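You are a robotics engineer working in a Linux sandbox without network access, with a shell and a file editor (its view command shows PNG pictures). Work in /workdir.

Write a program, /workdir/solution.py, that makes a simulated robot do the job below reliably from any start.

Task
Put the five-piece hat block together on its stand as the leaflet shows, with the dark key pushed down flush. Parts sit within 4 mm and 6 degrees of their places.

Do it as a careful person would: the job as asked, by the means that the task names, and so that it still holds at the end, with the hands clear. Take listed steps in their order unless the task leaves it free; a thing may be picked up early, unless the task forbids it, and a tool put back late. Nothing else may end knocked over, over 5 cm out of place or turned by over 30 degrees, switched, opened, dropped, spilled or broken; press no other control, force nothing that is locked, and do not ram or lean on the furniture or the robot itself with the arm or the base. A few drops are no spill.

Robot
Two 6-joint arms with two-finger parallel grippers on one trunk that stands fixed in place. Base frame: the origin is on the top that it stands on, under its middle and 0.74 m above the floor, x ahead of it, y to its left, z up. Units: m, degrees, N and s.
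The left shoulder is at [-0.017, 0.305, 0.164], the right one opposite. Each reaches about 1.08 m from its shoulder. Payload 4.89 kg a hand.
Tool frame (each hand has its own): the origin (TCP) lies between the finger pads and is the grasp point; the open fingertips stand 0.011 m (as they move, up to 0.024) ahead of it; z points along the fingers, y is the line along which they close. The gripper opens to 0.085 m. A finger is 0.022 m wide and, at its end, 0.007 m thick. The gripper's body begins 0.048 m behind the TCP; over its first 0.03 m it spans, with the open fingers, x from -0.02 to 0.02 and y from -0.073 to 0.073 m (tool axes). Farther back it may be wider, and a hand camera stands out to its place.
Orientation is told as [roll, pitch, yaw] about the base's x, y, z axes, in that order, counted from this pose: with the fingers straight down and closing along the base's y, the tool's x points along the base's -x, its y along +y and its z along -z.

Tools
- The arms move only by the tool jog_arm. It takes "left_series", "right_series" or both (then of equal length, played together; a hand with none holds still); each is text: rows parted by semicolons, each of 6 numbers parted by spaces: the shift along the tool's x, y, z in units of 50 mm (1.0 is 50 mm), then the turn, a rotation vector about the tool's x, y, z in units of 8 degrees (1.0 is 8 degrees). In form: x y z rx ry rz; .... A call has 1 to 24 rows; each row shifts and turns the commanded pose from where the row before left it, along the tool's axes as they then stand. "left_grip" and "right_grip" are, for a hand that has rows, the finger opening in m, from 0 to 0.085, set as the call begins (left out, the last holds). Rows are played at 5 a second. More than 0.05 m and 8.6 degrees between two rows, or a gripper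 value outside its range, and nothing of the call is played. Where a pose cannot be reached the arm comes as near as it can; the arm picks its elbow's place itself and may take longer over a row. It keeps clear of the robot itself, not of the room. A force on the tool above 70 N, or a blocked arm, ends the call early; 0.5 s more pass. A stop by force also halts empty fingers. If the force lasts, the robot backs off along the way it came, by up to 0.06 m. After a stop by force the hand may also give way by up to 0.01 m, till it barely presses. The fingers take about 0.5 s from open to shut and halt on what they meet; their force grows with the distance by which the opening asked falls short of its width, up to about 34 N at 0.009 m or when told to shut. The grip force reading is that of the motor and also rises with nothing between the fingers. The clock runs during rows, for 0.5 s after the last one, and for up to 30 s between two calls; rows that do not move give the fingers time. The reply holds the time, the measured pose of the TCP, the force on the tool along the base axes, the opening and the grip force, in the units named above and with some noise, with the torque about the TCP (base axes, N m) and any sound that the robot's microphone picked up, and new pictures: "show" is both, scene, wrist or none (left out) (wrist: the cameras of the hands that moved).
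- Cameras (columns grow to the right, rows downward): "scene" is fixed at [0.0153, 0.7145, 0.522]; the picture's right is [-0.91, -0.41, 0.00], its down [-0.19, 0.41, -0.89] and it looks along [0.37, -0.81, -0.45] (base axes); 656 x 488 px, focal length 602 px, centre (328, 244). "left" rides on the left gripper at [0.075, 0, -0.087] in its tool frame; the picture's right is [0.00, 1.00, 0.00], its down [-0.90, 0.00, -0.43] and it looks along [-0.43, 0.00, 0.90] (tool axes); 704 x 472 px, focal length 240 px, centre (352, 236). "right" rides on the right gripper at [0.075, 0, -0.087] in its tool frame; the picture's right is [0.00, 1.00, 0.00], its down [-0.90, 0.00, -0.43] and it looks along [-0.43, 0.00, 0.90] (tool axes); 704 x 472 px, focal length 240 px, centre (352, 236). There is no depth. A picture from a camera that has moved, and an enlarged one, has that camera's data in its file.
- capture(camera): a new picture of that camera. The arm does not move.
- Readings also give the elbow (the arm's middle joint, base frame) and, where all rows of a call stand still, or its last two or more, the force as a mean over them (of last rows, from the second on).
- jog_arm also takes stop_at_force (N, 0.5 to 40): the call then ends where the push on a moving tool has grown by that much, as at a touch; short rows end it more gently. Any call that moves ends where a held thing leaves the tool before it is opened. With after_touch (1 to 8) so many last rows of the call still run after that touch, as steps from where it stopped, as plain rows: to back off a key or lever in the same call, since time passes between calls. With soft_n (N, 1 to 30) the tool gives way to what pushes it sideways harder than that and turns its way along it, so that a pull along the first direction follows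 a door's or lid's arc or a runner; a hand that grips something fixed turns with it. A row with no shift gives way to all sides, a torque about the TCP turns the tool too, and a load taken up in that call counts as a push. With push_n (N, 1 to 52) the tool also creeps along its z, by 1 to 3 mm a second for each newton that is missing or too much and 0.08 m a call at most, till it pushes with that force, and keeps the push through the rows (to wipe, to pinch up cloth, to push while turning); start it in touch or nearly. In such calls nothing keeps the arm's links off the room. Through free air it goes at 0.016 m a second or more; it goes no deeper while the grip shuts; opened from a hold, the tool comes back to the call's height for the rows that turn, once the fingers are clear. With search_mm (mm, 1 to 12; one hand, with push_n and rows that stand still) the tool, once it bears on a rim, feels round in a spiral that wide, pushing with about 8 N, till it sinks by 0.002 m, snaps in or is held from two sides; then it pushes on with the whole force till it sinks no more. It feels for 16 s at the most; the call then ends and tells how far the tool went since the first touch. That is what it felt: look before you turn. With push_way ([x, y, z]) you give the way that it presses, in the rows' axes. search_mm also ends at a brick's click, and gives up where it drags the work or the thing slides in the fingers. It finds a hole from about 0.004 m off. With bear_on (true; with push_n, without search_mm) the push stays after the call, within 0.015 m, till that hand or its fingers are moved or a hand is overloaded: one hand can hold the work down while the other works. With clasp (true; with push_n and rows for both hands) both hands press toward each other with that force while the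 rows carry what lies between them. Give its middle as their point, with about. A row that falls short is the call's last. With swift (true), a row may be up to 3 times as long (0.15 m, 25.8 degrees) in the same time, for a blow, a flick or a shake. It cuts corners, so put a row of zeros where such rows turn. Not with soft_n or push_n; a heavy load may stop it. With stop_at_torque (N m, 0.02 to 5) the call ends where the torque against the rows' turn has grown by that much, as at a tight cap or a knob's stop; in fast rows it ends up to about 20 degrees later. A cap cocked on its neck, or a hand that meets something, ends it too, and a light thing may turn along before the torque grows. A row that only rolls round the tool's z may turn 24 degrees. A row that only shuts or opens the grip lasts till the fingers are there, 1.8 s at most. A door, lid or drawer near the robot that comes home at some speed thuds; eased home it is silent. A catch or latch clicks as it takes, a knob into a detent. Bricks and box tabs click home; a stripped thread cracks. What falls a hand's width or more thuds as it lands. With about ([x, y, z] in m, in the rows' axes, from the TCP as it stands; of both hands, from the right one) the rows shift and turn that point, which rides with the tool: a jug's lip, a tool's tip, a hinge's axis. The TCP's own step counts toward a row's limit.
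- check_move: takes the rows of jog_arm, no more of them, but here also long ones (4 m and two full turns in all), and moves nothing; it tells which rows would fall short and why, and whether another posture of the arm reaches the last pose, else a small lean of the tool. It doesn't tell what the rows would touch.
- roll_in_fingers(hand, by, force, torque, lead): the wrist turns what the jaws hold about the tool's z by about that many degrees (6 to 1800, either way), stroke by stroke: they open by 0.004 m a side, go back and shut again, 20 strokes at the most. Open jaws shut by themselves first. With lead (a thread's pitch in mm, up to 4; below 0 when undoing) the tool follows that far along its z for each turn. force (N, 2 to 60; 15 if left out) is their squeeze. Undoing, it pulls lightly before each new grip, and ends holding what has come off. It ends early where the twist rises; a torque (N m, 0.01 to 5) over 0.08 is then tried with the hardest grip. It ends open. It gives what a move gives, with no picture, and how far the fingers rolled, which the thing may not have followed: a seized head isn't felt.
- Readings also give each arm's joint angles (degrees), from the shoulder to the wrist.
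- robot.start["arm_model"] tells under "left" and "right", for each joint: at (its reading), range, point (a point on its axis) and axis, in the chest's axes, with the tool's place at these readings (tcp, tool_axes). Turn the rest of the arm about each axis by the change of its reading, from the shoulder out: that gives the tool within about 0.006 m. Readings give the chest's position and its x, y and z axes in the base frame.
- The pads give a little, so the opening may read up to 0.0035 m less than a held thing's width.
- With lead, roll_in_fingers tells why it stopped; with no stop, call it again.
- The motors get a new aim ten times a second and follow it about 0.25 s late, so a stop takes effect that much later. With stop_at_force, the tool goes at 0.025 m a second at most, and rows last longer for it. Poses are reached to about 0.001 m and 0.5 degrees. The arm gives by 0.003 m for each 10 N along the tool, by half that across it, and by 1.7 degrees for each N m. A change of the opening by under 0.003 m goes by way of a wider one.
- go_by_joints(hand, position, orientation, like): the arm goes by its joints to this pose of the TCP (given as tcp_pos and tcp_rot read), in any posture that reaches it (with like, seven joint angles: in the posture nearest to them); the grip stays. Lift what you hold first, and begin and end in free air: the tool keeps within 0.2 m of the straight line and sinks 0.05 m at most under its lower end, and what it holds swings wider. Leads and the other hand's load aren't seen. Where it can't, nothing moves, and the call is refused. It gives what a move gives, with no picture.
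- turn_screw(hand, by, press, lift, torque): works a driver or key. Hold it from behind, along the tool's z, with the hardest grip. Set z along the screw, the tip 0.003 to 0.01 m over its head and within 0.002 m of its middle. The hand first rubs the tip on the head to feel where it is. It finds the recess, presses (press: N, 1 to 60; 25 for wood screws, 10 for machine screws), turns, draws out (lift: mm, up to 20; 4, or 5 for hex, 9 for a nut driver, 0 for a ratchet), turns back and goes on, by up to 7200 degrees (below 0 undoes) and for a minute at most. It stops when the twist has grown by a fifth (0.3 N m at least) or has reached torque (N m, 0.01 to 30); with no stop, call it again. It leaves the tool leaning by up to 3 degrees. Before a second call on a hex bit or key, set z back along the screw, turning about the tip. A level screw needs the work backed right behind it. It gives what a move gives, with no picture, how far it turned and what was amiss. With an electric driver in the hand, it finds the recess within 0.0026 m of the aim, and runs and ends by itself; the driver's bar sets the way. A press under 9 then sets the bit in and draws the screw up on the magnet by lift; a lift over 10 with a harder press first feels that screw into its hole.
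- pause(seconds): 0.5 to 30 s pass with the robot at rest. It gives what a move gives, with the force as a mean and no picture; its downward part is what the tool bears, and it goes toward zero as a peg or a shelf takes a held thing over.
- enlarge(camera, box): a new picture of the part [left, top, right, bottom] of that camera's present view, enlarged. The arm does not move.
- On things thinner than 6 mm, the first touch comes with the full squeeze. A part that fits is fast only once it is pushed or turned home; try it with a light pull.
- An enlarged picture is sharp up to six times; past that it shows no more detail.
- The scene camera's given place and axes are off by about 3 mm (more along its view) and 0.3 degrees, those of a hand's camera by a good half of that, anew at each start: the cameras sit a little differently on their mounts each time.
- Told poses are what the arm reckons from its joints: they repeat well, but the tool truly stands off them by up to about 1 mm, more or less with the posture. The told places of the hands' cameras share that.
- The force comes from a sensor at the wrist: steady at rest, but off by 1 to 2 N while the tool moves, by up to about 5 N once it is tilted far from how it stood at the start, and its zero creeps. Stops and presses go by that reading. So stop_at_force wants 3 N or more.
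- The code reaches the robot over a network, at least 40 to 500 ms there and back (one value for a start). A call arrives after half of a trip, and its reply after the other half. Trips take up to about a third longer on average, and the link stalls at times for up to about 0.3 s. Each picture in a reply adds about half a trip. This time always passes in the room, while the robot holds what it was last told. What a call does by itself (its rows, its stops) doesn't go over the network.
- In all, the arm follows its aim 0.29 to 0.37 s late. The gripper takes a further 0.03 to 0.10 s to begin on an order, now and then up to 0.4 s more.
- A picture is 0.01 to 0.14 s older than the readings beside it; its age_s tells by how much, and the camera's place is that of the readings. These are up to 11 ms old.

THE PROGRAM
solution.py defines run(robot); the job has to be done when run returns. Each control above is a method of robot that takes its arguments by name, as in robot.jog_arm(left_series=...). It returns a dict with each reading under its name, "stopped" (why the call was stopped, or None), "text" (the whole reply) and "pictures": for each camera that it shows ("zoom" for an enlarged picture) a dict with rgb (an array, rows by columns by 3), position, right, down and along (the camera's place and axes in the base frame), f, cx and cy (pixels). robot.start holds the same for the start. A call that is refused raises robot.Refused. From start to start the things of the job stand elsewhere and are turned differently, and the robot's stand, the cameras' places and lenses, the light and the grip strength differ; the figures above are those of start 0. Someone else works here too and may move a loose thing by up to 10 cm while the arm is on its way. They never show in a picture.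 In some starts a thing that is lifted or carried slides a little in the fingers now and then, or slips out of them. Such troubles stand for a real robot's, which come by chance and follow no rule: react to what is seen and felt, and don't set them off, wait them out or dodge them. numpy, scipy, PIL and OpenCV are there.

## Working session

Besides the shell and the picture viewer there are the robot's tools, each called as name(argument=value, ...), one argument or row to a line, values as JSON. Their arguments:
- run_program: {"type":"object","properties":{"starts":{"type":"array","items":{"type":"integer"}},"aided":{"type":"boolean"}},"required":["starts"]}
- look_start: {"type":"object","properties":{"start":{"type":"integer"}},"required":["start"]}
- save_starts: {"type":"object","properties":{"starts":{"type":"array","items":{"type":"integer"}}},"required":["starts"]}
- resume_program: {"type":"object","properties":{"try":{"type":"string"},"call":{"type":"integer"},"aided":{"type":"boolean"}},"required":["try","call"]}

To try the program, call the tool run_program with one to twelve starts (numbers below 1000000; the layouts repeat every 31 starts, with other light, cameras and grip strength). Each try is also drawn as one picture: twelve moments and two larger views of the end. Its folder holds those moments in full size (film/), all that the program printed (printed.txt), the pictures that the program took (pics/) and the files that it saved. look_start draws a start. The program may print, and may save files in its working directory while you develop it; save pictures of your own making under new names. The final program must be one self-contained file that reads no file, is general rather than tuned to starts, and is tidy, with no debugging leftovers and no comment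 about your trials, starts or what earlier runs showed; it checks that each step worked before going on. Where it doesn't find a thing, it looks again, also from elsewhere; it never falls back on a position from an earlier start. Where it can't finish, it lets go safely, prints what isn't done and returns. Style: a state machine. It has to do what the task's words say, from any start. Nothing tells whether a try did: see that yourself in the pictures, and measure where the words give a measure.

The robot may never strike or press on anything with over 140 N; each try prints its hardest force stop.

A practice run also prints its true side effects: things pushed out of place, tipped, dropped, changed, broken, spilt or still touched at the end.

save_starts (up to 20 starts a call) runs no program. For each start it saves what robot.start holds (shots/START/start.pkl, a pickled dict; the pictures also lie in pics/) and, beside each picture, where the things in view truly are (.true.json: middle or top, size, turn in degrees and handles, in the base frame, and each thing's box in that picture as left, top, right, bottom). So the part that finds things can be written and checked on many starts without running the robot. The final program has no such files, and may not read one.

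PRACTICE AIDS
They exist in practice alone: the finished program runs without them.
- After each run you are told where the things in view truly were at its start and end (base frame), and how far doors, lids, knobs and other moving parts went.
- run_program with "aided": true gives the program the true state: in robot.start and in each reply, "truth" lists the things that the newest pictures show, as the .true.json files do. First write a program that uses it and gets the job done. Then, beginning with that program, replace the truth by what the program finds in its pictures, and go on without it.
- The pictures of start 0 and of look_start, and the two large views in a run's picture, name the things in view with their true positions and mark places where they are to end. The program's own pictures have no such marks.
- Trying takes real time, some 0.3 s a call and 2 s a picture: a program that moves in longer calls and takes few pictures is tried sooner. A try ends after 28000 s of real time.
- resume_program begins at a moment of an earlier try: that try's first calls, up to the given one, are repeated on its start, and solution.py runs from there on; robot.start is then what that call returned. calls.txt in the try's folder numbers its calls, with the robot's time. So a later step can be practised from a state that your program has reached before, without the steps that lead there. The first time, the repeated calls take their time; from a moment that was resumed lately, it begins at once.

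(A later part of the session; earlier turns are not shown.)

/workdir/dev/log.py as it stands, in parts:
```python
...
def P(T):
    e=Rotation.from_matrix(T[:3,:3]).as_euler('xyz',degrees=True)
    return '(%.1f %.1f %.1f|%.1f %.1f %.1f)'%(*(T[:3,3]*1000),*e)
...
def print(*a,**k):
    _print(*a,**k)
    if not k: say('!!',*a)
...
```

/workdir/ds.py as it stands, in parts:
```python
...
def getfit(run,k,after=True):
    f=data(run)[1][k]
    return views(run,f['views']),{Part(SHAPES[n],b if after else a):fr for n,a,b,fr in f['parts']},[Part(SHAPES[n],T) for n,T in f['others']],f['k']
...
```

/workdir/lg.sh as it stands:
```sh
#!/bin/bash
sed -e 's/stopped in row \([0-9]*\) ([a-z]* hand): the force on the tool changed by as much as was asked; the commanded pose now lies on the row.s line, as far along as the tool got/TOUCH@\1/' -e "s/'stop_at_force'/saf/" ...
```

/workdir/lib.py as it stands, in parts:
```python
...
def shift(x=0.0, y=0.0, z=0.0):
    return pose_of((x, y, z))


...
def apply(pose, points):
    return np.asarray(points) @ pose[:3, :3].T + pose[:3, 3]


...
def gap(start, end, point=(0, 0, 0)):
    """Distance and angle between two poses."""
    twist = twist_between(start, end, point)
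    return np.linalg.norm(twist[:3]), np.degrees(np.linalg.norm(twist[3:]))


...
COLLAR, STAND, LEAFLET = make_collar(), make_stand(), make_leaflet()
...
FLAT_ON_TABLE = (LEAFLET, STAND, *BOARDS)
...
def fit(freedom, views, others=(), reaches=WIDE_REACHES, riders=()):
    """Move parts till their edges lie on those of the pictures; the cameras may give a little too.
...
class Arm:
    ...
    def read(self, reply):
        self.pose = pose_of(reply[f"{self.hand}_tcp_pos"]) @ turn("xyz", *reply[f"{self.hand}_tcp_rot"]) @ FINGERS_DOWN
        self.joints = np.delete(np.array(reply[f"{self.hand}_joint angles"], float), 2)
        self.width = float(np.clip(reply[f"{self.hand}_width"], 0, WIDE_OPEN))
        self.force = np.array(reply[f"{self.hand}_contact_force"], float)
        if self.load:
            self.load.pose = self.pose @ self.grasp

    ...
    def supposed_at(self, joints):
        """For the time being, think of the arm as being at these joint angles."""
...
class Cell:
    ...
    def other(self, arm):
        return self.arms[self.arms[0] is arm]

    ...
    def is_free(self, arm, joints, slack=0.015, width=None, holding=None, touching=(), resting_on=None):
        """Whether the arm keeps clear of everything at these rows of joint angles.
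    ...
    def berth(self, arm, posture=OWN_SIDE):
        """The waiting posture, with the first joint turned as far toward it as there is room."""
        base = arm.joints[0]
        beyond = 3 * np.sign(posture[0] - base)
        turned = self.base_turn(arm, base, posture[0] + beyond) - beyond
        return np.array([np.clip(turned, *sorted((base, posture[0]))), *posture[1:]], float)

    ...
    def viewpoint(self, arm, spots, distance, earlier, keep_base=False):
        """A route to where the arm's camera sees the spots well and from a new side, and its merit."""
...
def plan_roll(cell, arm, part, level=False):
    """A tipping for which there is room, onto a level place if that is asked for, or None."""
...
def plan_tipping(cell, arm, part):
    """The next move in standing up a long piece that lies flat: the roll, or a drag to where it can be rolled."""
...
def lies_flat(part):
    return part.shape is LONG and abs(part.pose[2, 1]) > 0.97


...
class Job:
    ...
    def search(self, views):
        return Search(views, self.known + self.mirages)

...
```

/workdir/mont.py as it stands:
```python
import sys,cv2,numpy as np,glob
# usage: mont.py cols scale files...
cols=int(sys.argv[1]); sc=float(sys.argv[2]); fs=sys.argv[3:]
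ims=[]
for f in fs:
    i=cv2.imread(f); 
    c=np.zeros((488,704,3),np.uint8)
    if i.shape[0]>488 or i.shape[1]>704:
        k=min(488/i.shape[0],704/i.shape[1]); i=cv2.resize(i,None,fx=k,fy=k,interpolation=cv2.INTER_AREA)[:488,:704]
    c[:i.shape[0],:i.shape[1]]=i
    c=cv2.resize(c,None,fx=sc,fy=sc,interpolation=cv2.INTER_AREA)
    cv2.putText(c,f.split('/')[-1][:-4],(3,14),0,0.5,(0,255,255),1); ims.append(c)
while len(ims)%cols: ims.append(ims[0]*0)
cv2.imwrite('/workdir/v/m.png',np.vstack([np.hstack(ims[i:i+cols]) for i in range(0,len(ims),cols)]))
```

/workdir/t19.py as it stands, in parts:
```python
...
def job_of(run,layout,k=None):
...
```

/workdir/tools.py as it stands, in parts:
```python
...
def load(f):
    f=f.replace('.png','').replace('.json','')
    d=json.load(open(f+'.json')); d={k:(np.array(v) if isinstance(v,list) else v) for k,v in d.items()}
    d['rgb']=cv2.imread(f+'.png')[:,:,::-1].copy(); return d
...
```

View /workdir/v/m.png

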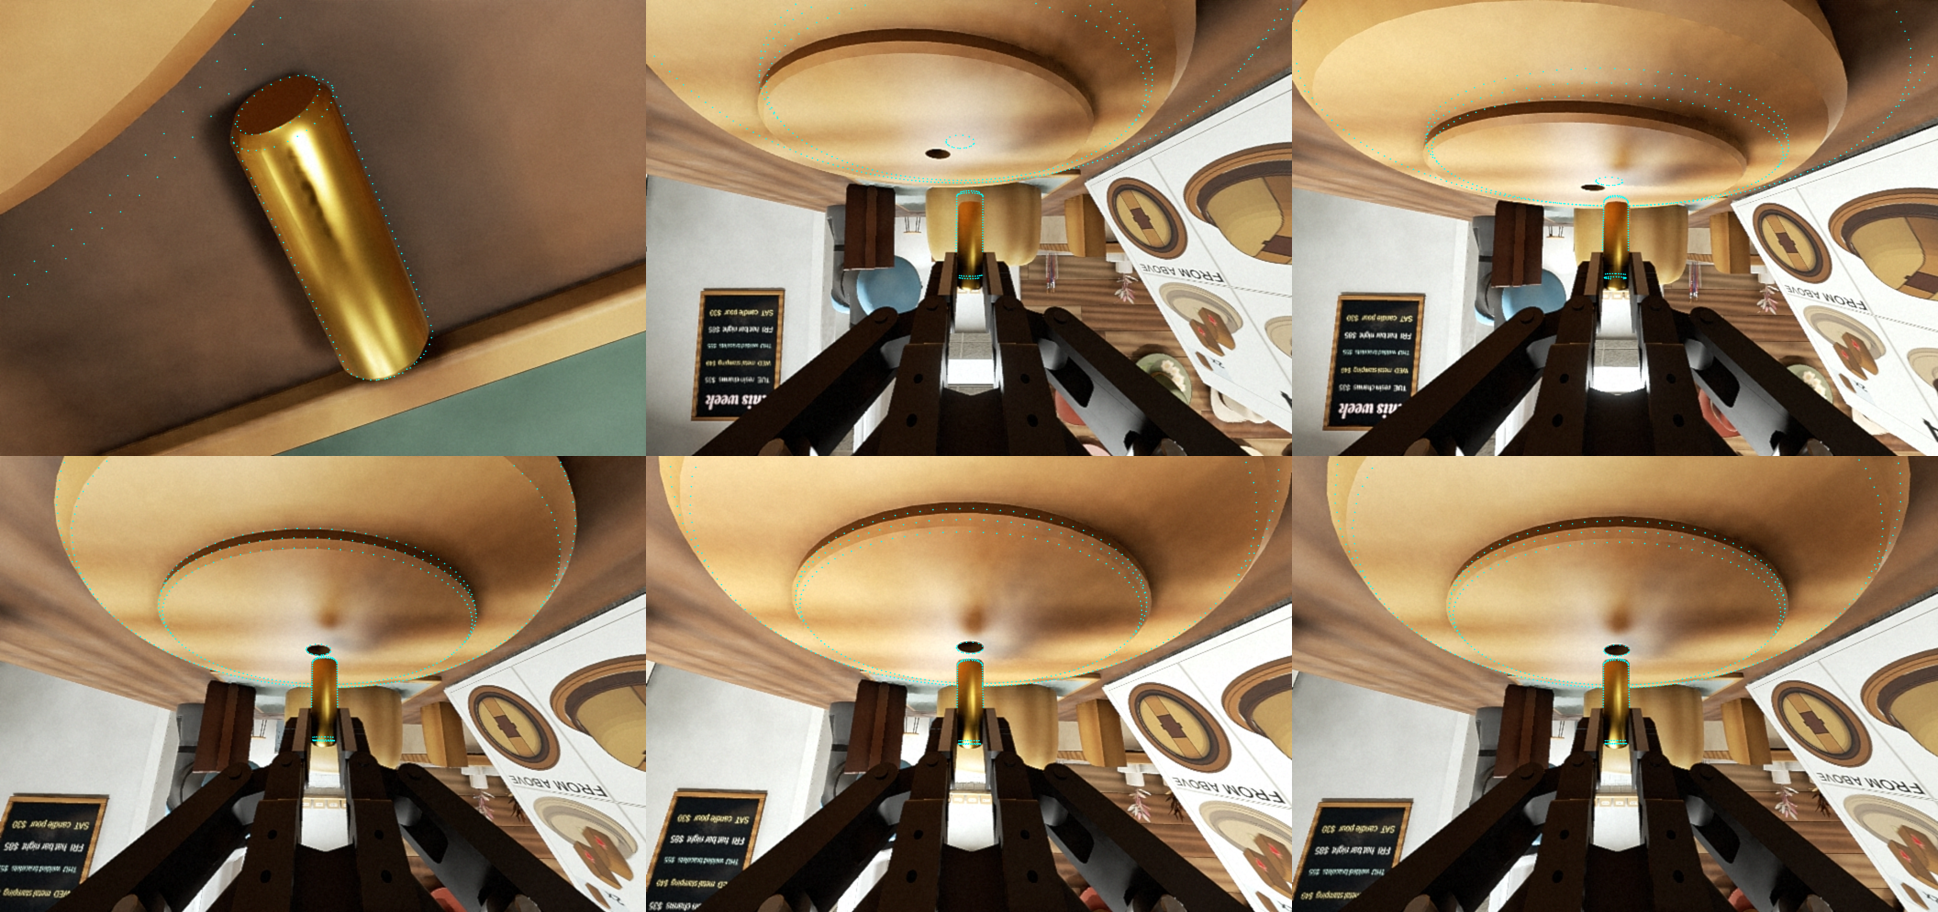

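```bash
cd /workdir && cat > t40.py <<'E'
import glob,re,numpy as np
A=[];C=[];K=[];P=[]
for f in sorted(glob.glob('runs/0[23]*/log.txt')):
    run=f.split('/')[1]
    if run[:3] in ('035',) or int(run[:3])<24: continue
    st=None; n=0; prev=None
    for l in open(f):
        if l.startswith('=='): st=l.split()[1]; n=0
        m=re.match(r'\s+(\w+ ?\w?)\s+q([\d.]+)/([\d.]+) .* d \[([^\]]*)\] \[([^\]]*)\]',l)
        if m:
            d=np.array(m[4].split(),float); name=m[1].strip()
            if name=='stand':
                rec=(float(m[2]),float(m[3]),round(np.hypot(*d[:2]),1),run,prev,n)
                if st=='put': A.append(rec); n+=1
                elif st=='check': K.append(rec); n+=1
                elif st=='prepare': P.append(rec)
            prev=name
        m=re.search(r'confirm#(\d+).* sta([\d.]+)/([\d.]+)',l)
        if m: C.append((float(m[2]),float(m[3]),run,m[1],st))
for nm,X in (('aim',A),('check',K),('prepare',P)):
    print(nm,len(X),np.percentile([x[0] for x in X],[0,.5,1,2,5,50]),np.percentile([x[2] for x in X],[50,95,99,99.5,100]))
    print(' low',*sorted(X)[:16],sep='\n   ')
    print(' far',*sorted(X,key=lambda x:-x[2])[:14],sep='\n   ')
print(len(C),*sorted(C)[:40],sep='\n   ')
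E
python3 t40.py | sed 's/np.float64//g'
```

```text
aim 644 [0.03   0.3986 0.5443 0.58   0.61   0.73  ] [ 0.5     2.4     4.114   5.6355 10.8   ]
 low
   (0.03, 1.23, (3.4), '038_start194', 'peg', 0)
   (0.31, 0.61, (6.1), '038_start210', 'peg', 0)
   (0.38, 0.62, (3.7), '034_start167', 'collar', 1)
   (0.39, 0.81, (10.8), '038_start210', 'peg', 2)
   (0.43, 0.68, (5.4), '038_start210', 'peg', 1)
   (0.52, 2.16, (3.2), '033_start142', 'short', 0)
   (0.54, 2.06, (0.4), '033_start142', 'short', 1)
   (0.55, 2.03, (0.5), '024_start99', 'short', 0)
   (0.56, 2.15, (1.2), '024_start121', 'short', 1)
   (0.57, 2.04, (1.6), '033_start150', 'short', 0)
   (0.58, 1.3, (0.6), '036_start177', 'long p', 0)
   (0.58, 1.93, (0.0), '024_start99', 'short', 1)
   (0.58, 2.15, (0.3), '033_start130', 'short', 1)
   (0.58, 2.27, (1.1), '033_start130', 'short', 0)
   (0.59, 0.91, (1.5), '038_start194', 'long p', 0)
   (0.59, 1.96, (0.2), '033_start150', 'short', 1)
 far
   (0.39, 0.81, (10.8), '038_start210', 'peg', 2)
   (0.66, 0.81, (6.2), '038_start210', 'peg', 3)
   (0.31, 0.61, (6.1), '038_start210', 'peg', 0)
   (0.7, 1.12, (5.7), '033_start128', 'long p', 0)
   (0.43, 0.68, (5.4), '038_start210', 'peg', 1)
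   (0.7, 1.1, (5.2), '024_start98', 'long p', 0)
   (0.73, 0.88, (4.2), '033_start128', 'long p', 0)
   (0.69, 1.9, (4.0), '038_start201', 'short', 0)
   (0.66, 2.09, (3.7), '033_start134', 'short', 0)
   (0.38, 0.62, (3.7), '034_start167', 'collar', 1)
   (0.73, 2.01, (3.6), '033_start128', 'key', 0)
   (0.82, 1.2, (3.5), '024_start99', 'peg', 0)
   (0.03, 1.23, (3.4), '038_start194', 'peg', 0)
   (0.59, 2.27, (3.2), '024_start121', 'short', 0)
check 468 [0.49   0.5334 0.5801 0.6134 0.64   0.73  ] [0.5    1.665  2.166  2.7655 5.3   ]
 low
   (0.49, 5.24, (2.1), '034_start167', 'stand', 0)
   (0.5, 1.34, (0.3), '024_start103', 'stand', 0)
   (0.52, 2.57, (5.3), '033_start142', 'short', 0)
   (0.56, 1.15, (0.2), '034_start162', 'stand', 1)
   (0.56, 1.27, (0.6), '033_start128', 'stand', 0)
   (0.59, 5.08, (0.7), '034_start166', 'stand', 0)
   (0.6, 2.21, (1.0), '024_start99', 'stand', 0)
   (0.6, 5.17, (0.8), '038_start213', 'stand', 0)
   (0.61, 1.34, (0.2), '034_start169', 'stand', 1)
   (0.61, 1.74, (0.4), '033_start142', 'stand', 0)
   (0.62, 1.34, (0.2), '034_start156', 'stand', 1)
   (0.62, 1.39, (0.7), '024_start106', 'stand', 0)
   (0.62, 4.58, (0.5), '038_start192', 'stand', 0)
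   (0.62, 5.34, (0.5), '034_start157', 'stand', 0)
   (0.63, 4.47, (0.4), '038_start200', 'stand', 0)
   (0.63, 4.75, (0.2), '034_start168', 'stand', 0)
 far
   (0.52, 2.57, (5.3), '033_start142', 'short', 0)
   (0.72, 4.62, (3.5), '038_start216', 'stand', 0)
   (0.79, 2.87, (3.0), '024_start102', 'stand', 0)
   (0.78, 2.85, (2.3), '024_start121', 'stand', 0)
   (0.79, 3.04, (2.3), '034_start169', 'stand', 0)
   (0.49, 5.24, (2.1), '034_start167', 'stand', 0)
   (0.65, 5.09, (2.1), '038_start192', 'stand', 0)
   (0.73, 1.75, (2.0), '024_start98', 'stand', 0)
   (0.66, 4.92, (2.0), '038_start200', 'stand', 0)
   (0.77, 1.97, (1.9), '024_start106', 'stand', 0)
   (0.68, 4.48, (1.9), '034_start163', 'stand', 0)
   (0.72, 3.14, (1.9), '038_start213', 'stand', 0)
   (0.63, 5.13, (1.9), '038_start214', 'stand', 0)
   (0.66, 1.75, (1.8), '024_start98', 'stand', 0)
prepare 7 [0.15   0.1614 0.1728 0.1956 0.264  0.66  ] [0.6   4.86  6.012 6.156 6.3  ]
 low
   (0.15, 0.34, (6.3), '038_start210', 'peg', 0)
   (0.53, 2.18, (0.9), '036_start177', 'long p', 0)
   (0.64, 0.31, (0.3), '024_start117', 'peg', 0)
   (0.66, 0.43, (1.5), '038_start208', 'peg', 0)
   (0.67, 1.89, (0.4), '034_start168', 'short', 0)
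   (0.7, 1.9, (0.4), '024_start106', 'short', 0)
   (0.72, 0.77, (0.6), '034_start166', 'collar', 0)
 far
   (0.15, 0.34, (6.3), '038_start210', 'peg', 0)
   (0.66, 0.43, (1.5), '038_start208', 'peg', 0)
   (0.53, 2.18, (0.9), '036_start177', 'long p', 0)
   (0.72, 0.77, (0.6), '034_start166', 'collar', 0)
   (0.7, 1.9, (0.4), '024_start106', 'short', 0)
   (0.67, 1.89, (0.4), '034_start168', 'short', 0)
   (0.64, 0.31, (0.3), '024_start117', 'peg', 0)
576
   (0.08, 29.3, '038_start194', '8', 'review')
   (0.19, 3.9, '038_start210', '2', 'prepare')
   (0.25, 4.0, '033_start151', '51', 'prepare')
   (0.34, 2.1, '033_start151', '10', 'prepare')
   (0.35, 3.9, '033_start130', '46', 'prepare')
   (0.36, 5.7, '033_start128', '59', 'check')
   (0.37, 2.2, '038_start214', '32', 'prepare')
   (0.37, 3.1, '024_start106', '53', 'prepare')
   (0.37, 3.5, '033_start142', '28', 'prepare')
   (0.38, 2.6, '024_start121', '46', 'prepare')
   (0.4, 3.5, '034_start168', '62', 'prepare')
   (0.4, 3.8, '024_start103', '39', 'prepare')
   (0.41, 2.3, '034_start162', '29', 'prepare')
   (0.41, 3.4, '033_start130', '39', 'prepare')
   (0.41, 4.0, '033_start150', '36', 'prepare')
   (0.42, 3.1, '024_start117', '46', 'prepare')
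   (0.42, 4.2, '033_start142', '50', 'prepare')
   (0.42, 5.1, '038_start190', '57', 'prepare')
   (0.43, 2.7, '037_start173', '8', 'prepare')
   (0.43, 3.4, '033_start151', '25', 'prepare')
   (0.43, 3.4, '038_start205', '66', 'prepare')
   (0.43, 3.7, '038_start205', '32', 'prepare')
   (0.43, 4.3, '024_start99', '18', 'prepare')
   (0.43, 4.7, '034_start162', '50', 'prepare')
   (0.43, 5.4, '033_start150', '21', 'prepare')
   (0.44, 2.6, '034_start168', '30', 'prepare')
   (0.44, 3.7, '024_start99', '50', 'prepare')
   (0.44, 4.5, '038_start190', '49', 'prepare')
   (0.44, 10.9, '024_start117', '6', 'check')
   (0.45, 2.3, '034_start160', '57', 'prepare')
   (0.45, 3.6, '038_start194', '50', 'prepare')
   (0.45, 4.0, '038_start194', '42', 'prepare')
   (0.45, 4.7, '034_start156', '43', 'prepare')
   (0.45, 4.9, '034_start168', '70', 'prepare')
   (0.45, 7.1, '034_start163', '25', 'check')
   (0.45, 28.0, '033_start142', '19', 'review')
   (0.46, 2.2, '024_start106', '31', 'prepare')
   (0.46, 2.6, '033_start153', '53', 'prepare')
   (0.46, 2.8, '024_start104', '51', 'prepare')
   (0.46, 3.1, '033_start140', '17', 'prepare')
```

```bash
cd /workdir && ./lg.sh 034_start167 | grep -n -B12 -A22 'stand q0.38' | cut -c1-190; ./lg.sh 033_start142 | grep -n -B14 -A26 'stand q0.52/2.16' | cut -c1-190
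```

```text
82- play left 12 {saf: 6} -> None tcp [400.8 260. 39. ] miss [-0.2 -0.6 -0.2] F [-0.3 0.4 0.4] w 0.0375
83- play left 1 {} grip 0.016 -> None tcp [400.7 260.2 38.8] miss [ 0. -0.1 0. ] F [-0.1 0.4 -0.1] w 0.0157
84- play left 3 {} grip 0.000 -> None tcp [400.8 260.2 38.8] miss [0.1 0. 0. ] F [-0.5 0.5 0.7] w 0.0129
85-== carry real 422s cpu 45s
86- at call 108
87-== put real 428s cpu 45s
88- fit#13 [22]
89- collar q0.60/0.77 (329.6 51.7 74.8|0.5 0.4 0.7) d [0.3 0.2 0.1] [0.4 0. 0.2]
90- stand q0.79/0.82 (327.0 51.5 0.1|0.0 0.1 0.2) d [-1.1 0.2 -0. ] [-0. -0. -0.2]
91- play left 6 {saf: 6} -> None tcp [377.6 -24.7 71.5] miss [ 0.4 -0.4 0. ] F [-0.4 0.1 -1.2] w 0.0129
92- fit#14 [23]
93- collar q0.60/0.69 (327.5 51.2 38.7|-0.0 -0.2 0.1) d [ 0.1 0.1 -1.6] [-0.1 -0.3 -0.1]
94: stand q0.38/0.62 (330.4 50.1 0.1|0.0 0.1 -2.1) d [ 3.4 -1.4 0. ] [-0. 0. -2.2]
95- play left 1 {saf: 8} -> None tcp [377.4 -27.3 72.6] miss [-0.4 0.4 -0.1] F [-0.3 0.9 -1.4] w 0.0129
96- play left 2 {saf: 8} -> None tcp [377.7 -27.8 66. ] miss [-0.1 -0.1 0.3] F [-0.3 0.3 -1.5] w 0.0129
97- play left 9 {saf: 6, 'soft_n': 4} -> TOUCH@9 tcp [377.8 -27.2 55.7] miss [ 0.3 -0.5 6.3] F [-0.5 0.3 -0.8] w 0.0129
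98-== release real 455s cpu 47s
99- play left 3 {} grip 0.025 -> None tcp [377.8 -27.1 55.7] miss [0. 0.1 0. ] F [-0.2 0.6 -0.2] w 0.0249
100-== check real 460s cpu 47s
101- play left 3 {} grip 0.085 -> None tcp [378.6 -27.2 125.8] miss [ 0.2 -0.2 0. ] F [-0.7 0.4 -0.6] w 0.085
102- fit#15 [24, 25]
103- stand q0.49/5.24 (328.5 51.1 0.1|0.0 0.1 -0.5) d [-1.8 1. 0. ] [ 0. -0. 1.5]
104- fit#16 [24, 25]
105- stand q0.70/2.35 (327.7 51.9 0.1|0.0 0.1 0.0) d [-0.9 0.7 -0. ] [-0. -0. 0.5]
106- peg q0.52/0.15 (327.3 51.8 5.5|-0.1 0.3 30.0) d [-0.9 0.9 -0.3] [ 0. -0. 0.1]
107- collar q0.56/2.67 (329.7 50.8 25.4|0.4 1.1 -0.8) d [ 1.4 -0.8 1.3] [ 0.4 0.8 -0.4]
108- confirm#17 [] sta0.66/8.2 lon0.76/4.0 lon0.46/2.0 pie0.72/5.4 col0.56/13.3 sho0.70/3.9 key0.50/3.0 peg0.48/3.2
109- at call 136
110-== choose real 484s cpu 48s
111- plan right short piece 2 ('seat', '(460.4 -234.8 102.3|-179.6 -0.4 142.0)', '(327.7 51.9 30.1|-0.0 -0.1 -180.0)', 'cost 0.8', 0.069) 0.1s
112-== prepare real 484s cpu 48s
113- fit#18 [27, 28]
114- short q0.84/0.59 (505.7 -271.2 8.2|0.1 0.0 142.1) d [-0.1 -0.7 0.1] [-0. -0.5 0.2]
115- fit#19 [27, 28]
116- short q0.84/0.59 (505.7 -271.1 8.0|0.0 0.0 142.1) d [0.1 0.1 0. ] [-0. 0. -0.]
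141-== approach real 807s cpu 84s
142- play right 3 {} grip 0.069 -> None tcp [ 593.3 -383.7 66.6] miss [0. 0. 0.] F [ 0.4 -3.7 2.9] w 0.0692
143- fit#22 [50]
144- short q0.86/0.25 (443.9 -321.6 8.3|-0.1 0.1 -67.8) d [-0.2 1.8 -0.2] [ 0.1 -0.1 -0.2]
145- at call 248
146-== take real 817s cpu 84s
147- play right 12 {saf: 6} -> None tcp [ 466.2 -374.6 101.8] miss [ 0.1 0.9 -0.6] F [ 0.1 -0.6 0. ] w 0.0692
148- play right 1 {} grip 0.047 -> None tcp [ 466.6 -375.5 102.4] miss [-0.1 0. -0.1] F [ 0.3 -0.4 -0.3] w 0.0471
149- play right 3 {} grip 0.000 -> None tcp [ 466.1 -375.2 102.7] miss [-0.5 0.3 0.3] F [ 0. -0.6 -0.3] w 0.0431
150-== carry real 827s cpu 84s
151- at call 258
152-== put real 835s cpu 84s
153- fit#23 [51]
154- short q0.64/0.24 (319.8 -30.2 78.7|0.1 -0.9 -5.1) d [ 0.4 -0.1 -0.5] [-0.2 -0.6 0.1]
155: stand q0.52/2.16 (324.0 -33.9 0.1|-0.0 -0.0 -2.3) d [ 0.7 -3.1 -0. ] [0. 0. 3.]
156- play right 4 {saf: 6} -> None tcp [376.9 -36.3 151.1] miss [ 0.2 -0.3 -0.1] F [ 0.1 -0.7 -0.6] w 0.0431
157- fit#24 [52]
158- short q0.64/0.24 (318.6 -34.1 56.8|0.1 0.4 -2.2) d [-0. -0.1 0.2] [-0. 0.2 0.3]
159- stand q0.54/2.06 (323.9 -34.3 0.1|-0.0 -0.0 -1.7) d [-0.1 -0.4 -0. ] [0. 0. 0.6]
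160- play right 1 {saf: 8} -> None tcp [376. -35.6 150.3] miss [-0.5 0.2 -0.7] F [ 0.2 -1.1 -1. ] w 0.0431
161- play right 6 {saf: 8} -> None tcp [378. -35.5 128.7] miss [0.5 0.3 0.7] F [ 0.2 -0.7 -1.3] w 0.0431
162- play right 2 {saf: 8} -> None tcp [382. -35.9 128.1] miss [0.2 0. 0.1] F [ 0.3 -0.8 -1.4] w 0.0431
163- play right 6 {saf: 6, 'soft_n': 4} -> TOUCH@5 tcp [381.7 -35.9 124.7] miss [-0.2 -0.2 7.8] F [ 0.4 -0.8 0.8] w 0.0431
164-== release real 858s cpu 85s
165- play right 3 {} grip 0.055 -> None tcp [381.7 -35.9 124.7] miss [0. 0. 0.] F [ 0.6 -0.4 0.2] w 0.0557
166-== check real 860s cpu 85s
167- play right 3 {} grip 0.085 -> None tcp [382.3 -36.2 194.5] miss [ 0. 0. -0.1] F [ 0.3 -0.3 -0.3] w 0.085
168- fit#25 [53, 54]
169- stand q0.67/2.23 (323.8 -33.6 0.0|-0.0 -0.0 -1.3) d [-0.1 0.8 -0. ] [-0. 0. 0.4]
170- peg q0.57/0.10 (323.4 -34.0 5.8|0.3 -0.1 -87.4) d [-0.5 1.3 -0. ] [-0. -0. -0.1]
171- collar q0.62/1.74 (325.1 -33.7 23.3|0.2 0.1 -1.4) d [ 1. -0.1 0.7] [-0.5 -1.1 -2. ]
172- short q0.78/0.58 (325.4 -35.0 30.1|-0.2 -0.1 -1.5) d [ 1.2 -0.2 0.1] [-0. 0. 0.2]
173- confirm#26 [] sta0.64/7.1 col0.57/4.7 col0.38/7.0 sho0.68/5.2
174- at call 290
175-== choose real 878s cpu 85s
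176- plan right short piece 1 ('seat', '(218.1 -269.3 103.3|-179.6 -9.6 -179.5)', '(323.8 -33.5 30.0|0.0 0.0 178.7)', 'cost 3.3', 0.069) 0.1s
177-== prepare real 878s cpu 86s
178- fit#27 [56, 57]
179- short q0.84/0.74 (156.1 -270.3 7.5|-0.1 -0.3 0.6) d [-2.1 0. -1.5] [ 0.2 0.1 -0. ]
180- confirm#28 [] sta0.37/3.5 lon0.56/5.0 pie0.55/3.2 sho0.73/6.2 key0.63/10.7
181- plan right short piece 1 ('seat', '(218.5 -269.4 101.2|-179.8 -19.7 -179.5)', '(323.8 -33.5 30.0|0.0 0.0 178.7)', 'cost 3.6', 0.069) 0.1s
```

```bash
cd /workdir && cat > t41.py <<'E'
import os; os.environ['OMP_NUM_THREADS']='1'; os.environ['OPENBLAS_NUM_THREADS']='1'
from ds import *
import sys
rng=np.random.default_rng(1); out=[]
for f in sorted(glob.glob(sys.argv[1]+'/log.txt')):
    run=f.split('/')[1]
    if run.endswith('210'): continue
    txt=open(f).read(); st=None; todo=[]
    for l in txt.split('\n'):
        if l.startswith('=='): st=l.split()[1]; n=0
        m=re.match(r'\s+fit#(\d+)',l)
        if m and st=='put': todo.append(('aim%d'%min(n,1),int(m[1]))); n+=1
        m=re.match(r'\s+confirm#(\d+)',l)
        if m and st=='review': todo.append(('review',int(m[1])))
    for kind,k in todo:
        if kind=='review': continue
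        V,fr,others,kw=getfit(run,k)
        if not any(p.shape is STAND for p in fr): continue
        stand=[p for p in fr if p.shape is STAND][0]; part=[p for p in fr if p is not stand][0]
        seated=[o for o in others if o.shape not in FLAT_ON_TABLE and np.hypot(*(o.centre-stand.centre)[:2])<0.08]
        true=stand.pose; p0=part.pose; s0=[o.pose for o in seated]
        for r in (0.005,0.008,0.012,0.018,0.026,0.04):
            a=rng.uniform(0,6.28); D=shift(r*np.cos(a),r*np.sin(a))
            stand.pose=D@true; part.pose=p0; start=stand.pose
            for o,T in zip(seated,s0): o.pose=D@T
            q=fit(fr,V,others,reaches=kw['reaches'],riders=seated)[stand]
            out.append((kind,part.shape.name,r,q[0],gap(start,stand.pose)[0]*1000,gap(true,stand.pose)[0]*1000))
pickle.dump(out,open(sys.argv[2],'wb'))
E
(python3 t41.py 'runs/034*' v/t41a.pkl & python3 t41.py 'runs/038*' v/t41b.pkl; wait) && python3 - <<'E'
import pickle,numpy as np
O=pickle.load(open('v/t41a.pkl','rb'))+pickle.load(open('v/t41b.pkl','rb'))
for kind in ('aim0','aim1'):
  for r in (0.005,0.008,0.012,0.018,0.026,0.04):
    X=np.array([o[3:] for o in O if o[0]==kind and o[2]==r]); bad=X[:,2]>2.5
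    print(kind,r,len(X),'bad',bad.sum(),'share of bad pct50/90/100',np.percentile(X[bad,0],[50,90,100]).round(2) if bad.any() else '', 'accepted bad at .3/.42/.5:',[(bad&(X[:,0]>t)).sum() for t in (.3,.42,.5)],'& shift<6',(bad&(X[:,0]>.5)&(X[:,1]<6)).sum())
E
```

```text
aim0 0.005 150 bad 13 share of bad pct50/90/100 [0.6  0.68 0.7 ] accepted bad at .3/.42/.5: [np.int64(13), np.int64(11), np.int64(10)] & shift<6 8
aim0 0.008 150 bad 41 share of bad pct50/90/100 [0.46 0.62 0.69] accepted bad at .3/.42/.5: [np.int64(37), np.int64(22), np.int64(15)] & shift<6 12
aim0 0.012 150 bad 76 share of bad pct50/90/100 [0.3  0.48 0.58] accepted bad at .3/.42/.5: [np.int64(38), np.int64(15), np.int64(6)] & shift<6 0
aim0 0.018 150 bad 134 share of bad pct50/90/100 [0.18 0.23 0.56] accepted bad at .3/.42/.5: [np.int64(3), np.int64(1), np.int64(1)] & shift<6 0
aim0 0.026 150 bad 150 share of bad pct50/90/100 [0.13 0.19 0.26] accepted bad at .3/.42/.5: [np.int64(0), np.int64(0), np.int64(0)] & shift<6 0
aim0 0.04 150 bad 150 share of bad pct50/90/100 [0.11 0.14 0.29] accepted bad at .3/.42/.5: [np.int64(0), np.int64(0), np.int64(0)] & shift<6 0
aim1 0.005 151 bad 3 share of bad pct50/90/100 [0.49 0.51 0.51] accepted bad at .3/.42/.5: [np.int64(3), np.int64(3), np.int64(1)] & shift<6 1
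aim1 0.008 151 bad 25 share of bad pct50/90/100 [0.4  0.49 0.54] accepted bad at .3/.42/.5: [np.int64(23), np.int64(11), np.int64(2)] & shift<6 2
aim1 0.012 151 bad 96 share of bad pct50/90/100 [0.27 0.4  0.61] accepted bad at .3/.42/.5: [np.int64(38), np.int64(8), np.int64(2)] & shift<6 0
aim1 0.018 151 bad 135 share of bad pct50/90/100 [0.18 0.24 0.5 ] accepted bad at .3/.42/.5: [np.int64(4), np.int64(1), np.int64(0)] & shift<6 0
aim1 0.026 151 bad 151 share of bad pct50/90/100 [0.13 0.19 0.6 ] accepted bad at .3/.42/.5: [np.int64(1), np.int64(1), np.int64(1)] & shift<6 0
aim1 0.04 151 bad 151 share of bad pct50/90/100 [0.11 0.16 0.29] accepted bad at .3/.42/.5: [np.int64(0), np.int64(0), np.int64(0)] & shift<6 0
```

```bash
cd /workdir && cat t18.py | head -30; cat why.py | head -40; grep -h 'confirm' -B1 runs/03[348]*/log.txt | grep -A1 '== review' | grep -o 'sta[0-9./]*' | sort | head -20 | tr '\n' ' '
```

```text
# rebuild the scene of a run at its last confirm and run the offline state machine
from t2 import *
def scene_of(run,k=None):
    F=data(run)[1]; f=[f for f in F if not f['parts']][-1] if k is None else F[k]
    T=[Part(SHAPES[n],P) for n,P in f['others']]+[Part(SHAPES[n],b) for n,a,b,fr in f['parts']]
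    return [p for p in T if p.pose is not None]
if __name__=='__main__':
    import phys
    T=scene_of(sys.argv[1]); 
    for p in T: print(p.shape.name,(p.centre*1000).round(),round(heading_of(p.pose)),round(tilt_of(p.pose)))
    cv2.imwrite('v/m.png',phys.sketch(T,size=900))
    for p in scene(4): print(p.shape.name,(p.centre*1000).round(),round(heading_of(p.pose)),round(tilt_of(p.pose)))
# why planning fails: counts the lines at which is_free says no
import sys,collections,linecache
from t2 import *
def explain(job,arm,part,goals,slack=0.003):
    cell=job.cell; opts=transfers(arm,part,goals); C=collections.Counter(); seen=set(); last=[None]
    def tr(frame,event,arg):
        if frame.f_code.co_name!='is_free': return None
        def loc(frame,event,arg):
            if event=='return' and not arg:
                n=frame.f_lineno; t=linecache.getline(lib.__file__,n-1).strip()[:48] if 'False' in linecache.getline(lib.__file__,n) else 'self'
                f=frame.f_back; chain=[]
                while f.f_code.co_name not in('can_take','can_put'): chain.append(f.f_code.co_name); f=f.f_back
                th=frame.f_locals.get('thing'); last[0]=(f.f_code.co_name[4:],chain[-1] if chain else '',t,th.shape.name if th and ('thing' in t or 'nearest' in t) else '')
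            return loc
        return loc
    for o in opts:
        if id(o.grasp) in seen: continue
        seen.add(id(o.grasp)); last[0]='hand/part'; sys.settrace(tr)
        ok=can_take(cell,o,slack) and any(can_put(cell,p,p.grasp) for p in opts if p.grasp is o.grasp); sys.settrace(None)
        C['OK' if ok else last[0]]+=1
    print('  ',arm.hand,part.shape.name,len(opts),'options'); [print('      ',n,k) for k,n in C.most_common(6)]
def top(job,f):
    im=np.full((500,680,3),255,np.uint8); px=lambda X:np.int32(np.c_[340-X[:,1]*560,430-X[:,0]*560])
    for th in sorted(job.known,key=lambda t:t.centre[2]):
        c={'key':(40,40,120),'peg':(0,200,220)}.get(th.shape.name,(90,160,220) if 'piece'==th.shape.name[-5:] else (200,200,200))
        h=cv2.convexHull(px(apply(th.pose,th.shape.corners))); cv2.fillConvexPoly(im,h,c) if th.shape is not COLLAR else 0; cv2.polylines(im,[h],True,(0,0,0),1)
    for b in np.vstack([MAST[:24],*(np.vstack([a.model.body(a.joints,True)[0][0],a.model.body(a.joints,True)[1][0][:1]]) for a in job.cell.arms)]):
        cv2.circle(im,tuple(px(b[None])[0].tolist()),int(b[3]*560),(200,80,0),1)
    cv2.imwrite(f,im)
if __name__=='__main__':
  fs=[]
  for s in map(int,sys.argv[1:]):
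    job=trial(s); loose=[p for p in job.parts if p.seat is None]; top(job,f'v/top{s}.png'); fs.append(f'v/top{s}.png')
    for p in [p for p in loose if p.shape is loose[0].shape]:
        for arm,base in itertools.product(job.cell.arms,(OWN_SIDE,TURNED_BACK)):
          with arm.supposed_at(job.cell.berth(arm)),job.cell.other(arm).supposed_at(job.cell.berth(job.cell.other(arm),base)):
            explain(job,arm,p,job.seats_for(p)+free_spots(job.cell,p,np.eye(4))+(free_spots(job.cell,p,levelled(p.pose[:3,:3])) if tilt_of(p.pose)>45 else []))
  os.system('python3 mont.py 3 0.7 '+' '.join(fs))
sta sta0.08/29.3 sta0.45/28.0 sta0.46/25.6 sta0.49/23.2 sta0.55/18.4 sta0.55/22.4 sta0.55/26.2 sta0.55/27.5 sta0.55/35.6 sta0.56/23.2 sta0.57/22.5 sta0.57/24.4 sta0.58/21.5 sta0.58/24.8 sta0.59/20.2 sta0.59/46.1 sta0.60/26.8 sta0.61/46.9 sta0.62/40.8 
```

```bash
cd /workdir && cat > t42.py <<'E'
# why: counts the lines at which is_free says no during any call
from t19 import *
import linecache
def whynot(fn,top=8):
    C=collections.Counter()
    def tr(frame,event,arg):
        if frame.f_code.co_name!='is_free': return None
        def loc(frame,event,arg):
            if event=='return' and not arg:
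                n=frame.f_lineno; t=linecache.getline(lib.__file__,n-1).strip()[:60] if 'False' in linecache.getline(lib.__file__,n) else 'self'
                th=frame.f_locals.get('thing'); C[(frame.f_back.f_code.co_name,frame.f_back.f_back.f_code.co_name,t,th.shape.name if th and ('thing' in t or 'nearest' in t) else '')]+=1
            return loc
        return loc
    sys.settrace(tr)
    try: r=fn()
    finally: sys.settrace(None)
    for k,n in C.most_common(top): print('     ',n,k)
    return r
if __name__=='__main__':
    job=job_of('038_start206',20,5); cell=job.cell; L,R=cell.arms; print(L.joints,R.joints,R.width)
    for s in (0.015,0.008,0.003): print(s,whynot(lambda:cell.is_free(R,R.joints,slack=s)))
    spots=apply(job.stand.pose,STAND.skin)[::40]
    print(whynot(lambda:cell.viewpoint(R,spots,0.14+1.2*STAND.radius,[])))
    job=job_of('038_start192',6); cell=job.cell; L,R=cell.arms; print(L.joints,R.joints)
    for p in job.known: print(p.shape.name,(p.centre*1000).round(),p.seat is not None)
    part=[p for p in job.parts if lies_flat(p)][0]
    for arm in cell.arms:
        with arm.supposed_at(cell.berth(arm)),cell.other(arm).supposed_at(cell.berth(cell.other(arm))):
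            print(arm.hand,arm.joints,whynot(lambda:plan_roll(cell,arm,part)))
            m=whynot(lambda:plan_tipping(cell,arm,part)); print(type(m),getattr(m,'twist',None))
E
python3 t42.py
```

```text
[-44.9   0.4  29.3  29.6  90.1   0. ] [ 60.2  60.5  41.1  46.4 117.3 -16.8] 0.0848
      1 ('<lambda>', 'whynot', 'if ball_gap(np.concatenate([upper, outer], 1).reshape(-1, 4)', '')
0.015 False
0.008 True
0.003 True
      71 ('leg_is_free', '<genexpr>', 'if ball_gap(np.concatenate([upper, outer], 1).reshape(-1, 4)', '')
      25 ('route', 'viewpoint', 'if ball_gap(np.concatenate([upper, outer], 1).reshape(-1, 4)', '')
      3 ('viewpoint', '<lambda>', 'if ball_gap(np.concatenate([upper, outer], 1).reshape(-1, 4)', '')
      2 ('leg_is_free', '<genexpr>', 'if not arm.model.allows(joints).all():', '')
      1 ('viewpoint', '<lambda>', 'if thing not in touching and thing.distance(ends[:, :3], end', 'leaflet')
(None, 0)Traceback (most recent call last):
  File "/workdir/t42.py", line 24, in <module>
    job=job_of('038_start192',6); cell=job.cell; L,R=cell.arms; print(L.joints,R.joints)
  File "/workdir/t19.py", line 14, in job_of
    if job.in_place(p): p.seat=inverse(job.stand.pose)@p.pose
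       ~~~~~~~~~~~~^^^
  File "/workdir/lib.py", line 1841, in in_place
    distance, angle = self.misfit(part)
                      ~~~~~~~~~~~^^^^^^
  File "/workdir/lib.py", line 1835, in misfit
    poses = [part.pose @ twin for twin in part.shape.twins]
             ~~~~~~~~~~^~~~~~
ValueError: matmul: Input operand 0 does not have enough dimensions (has 0, gufunc core with signature (n?,k),(k,m?)->(n?,m?) requires 1)
```

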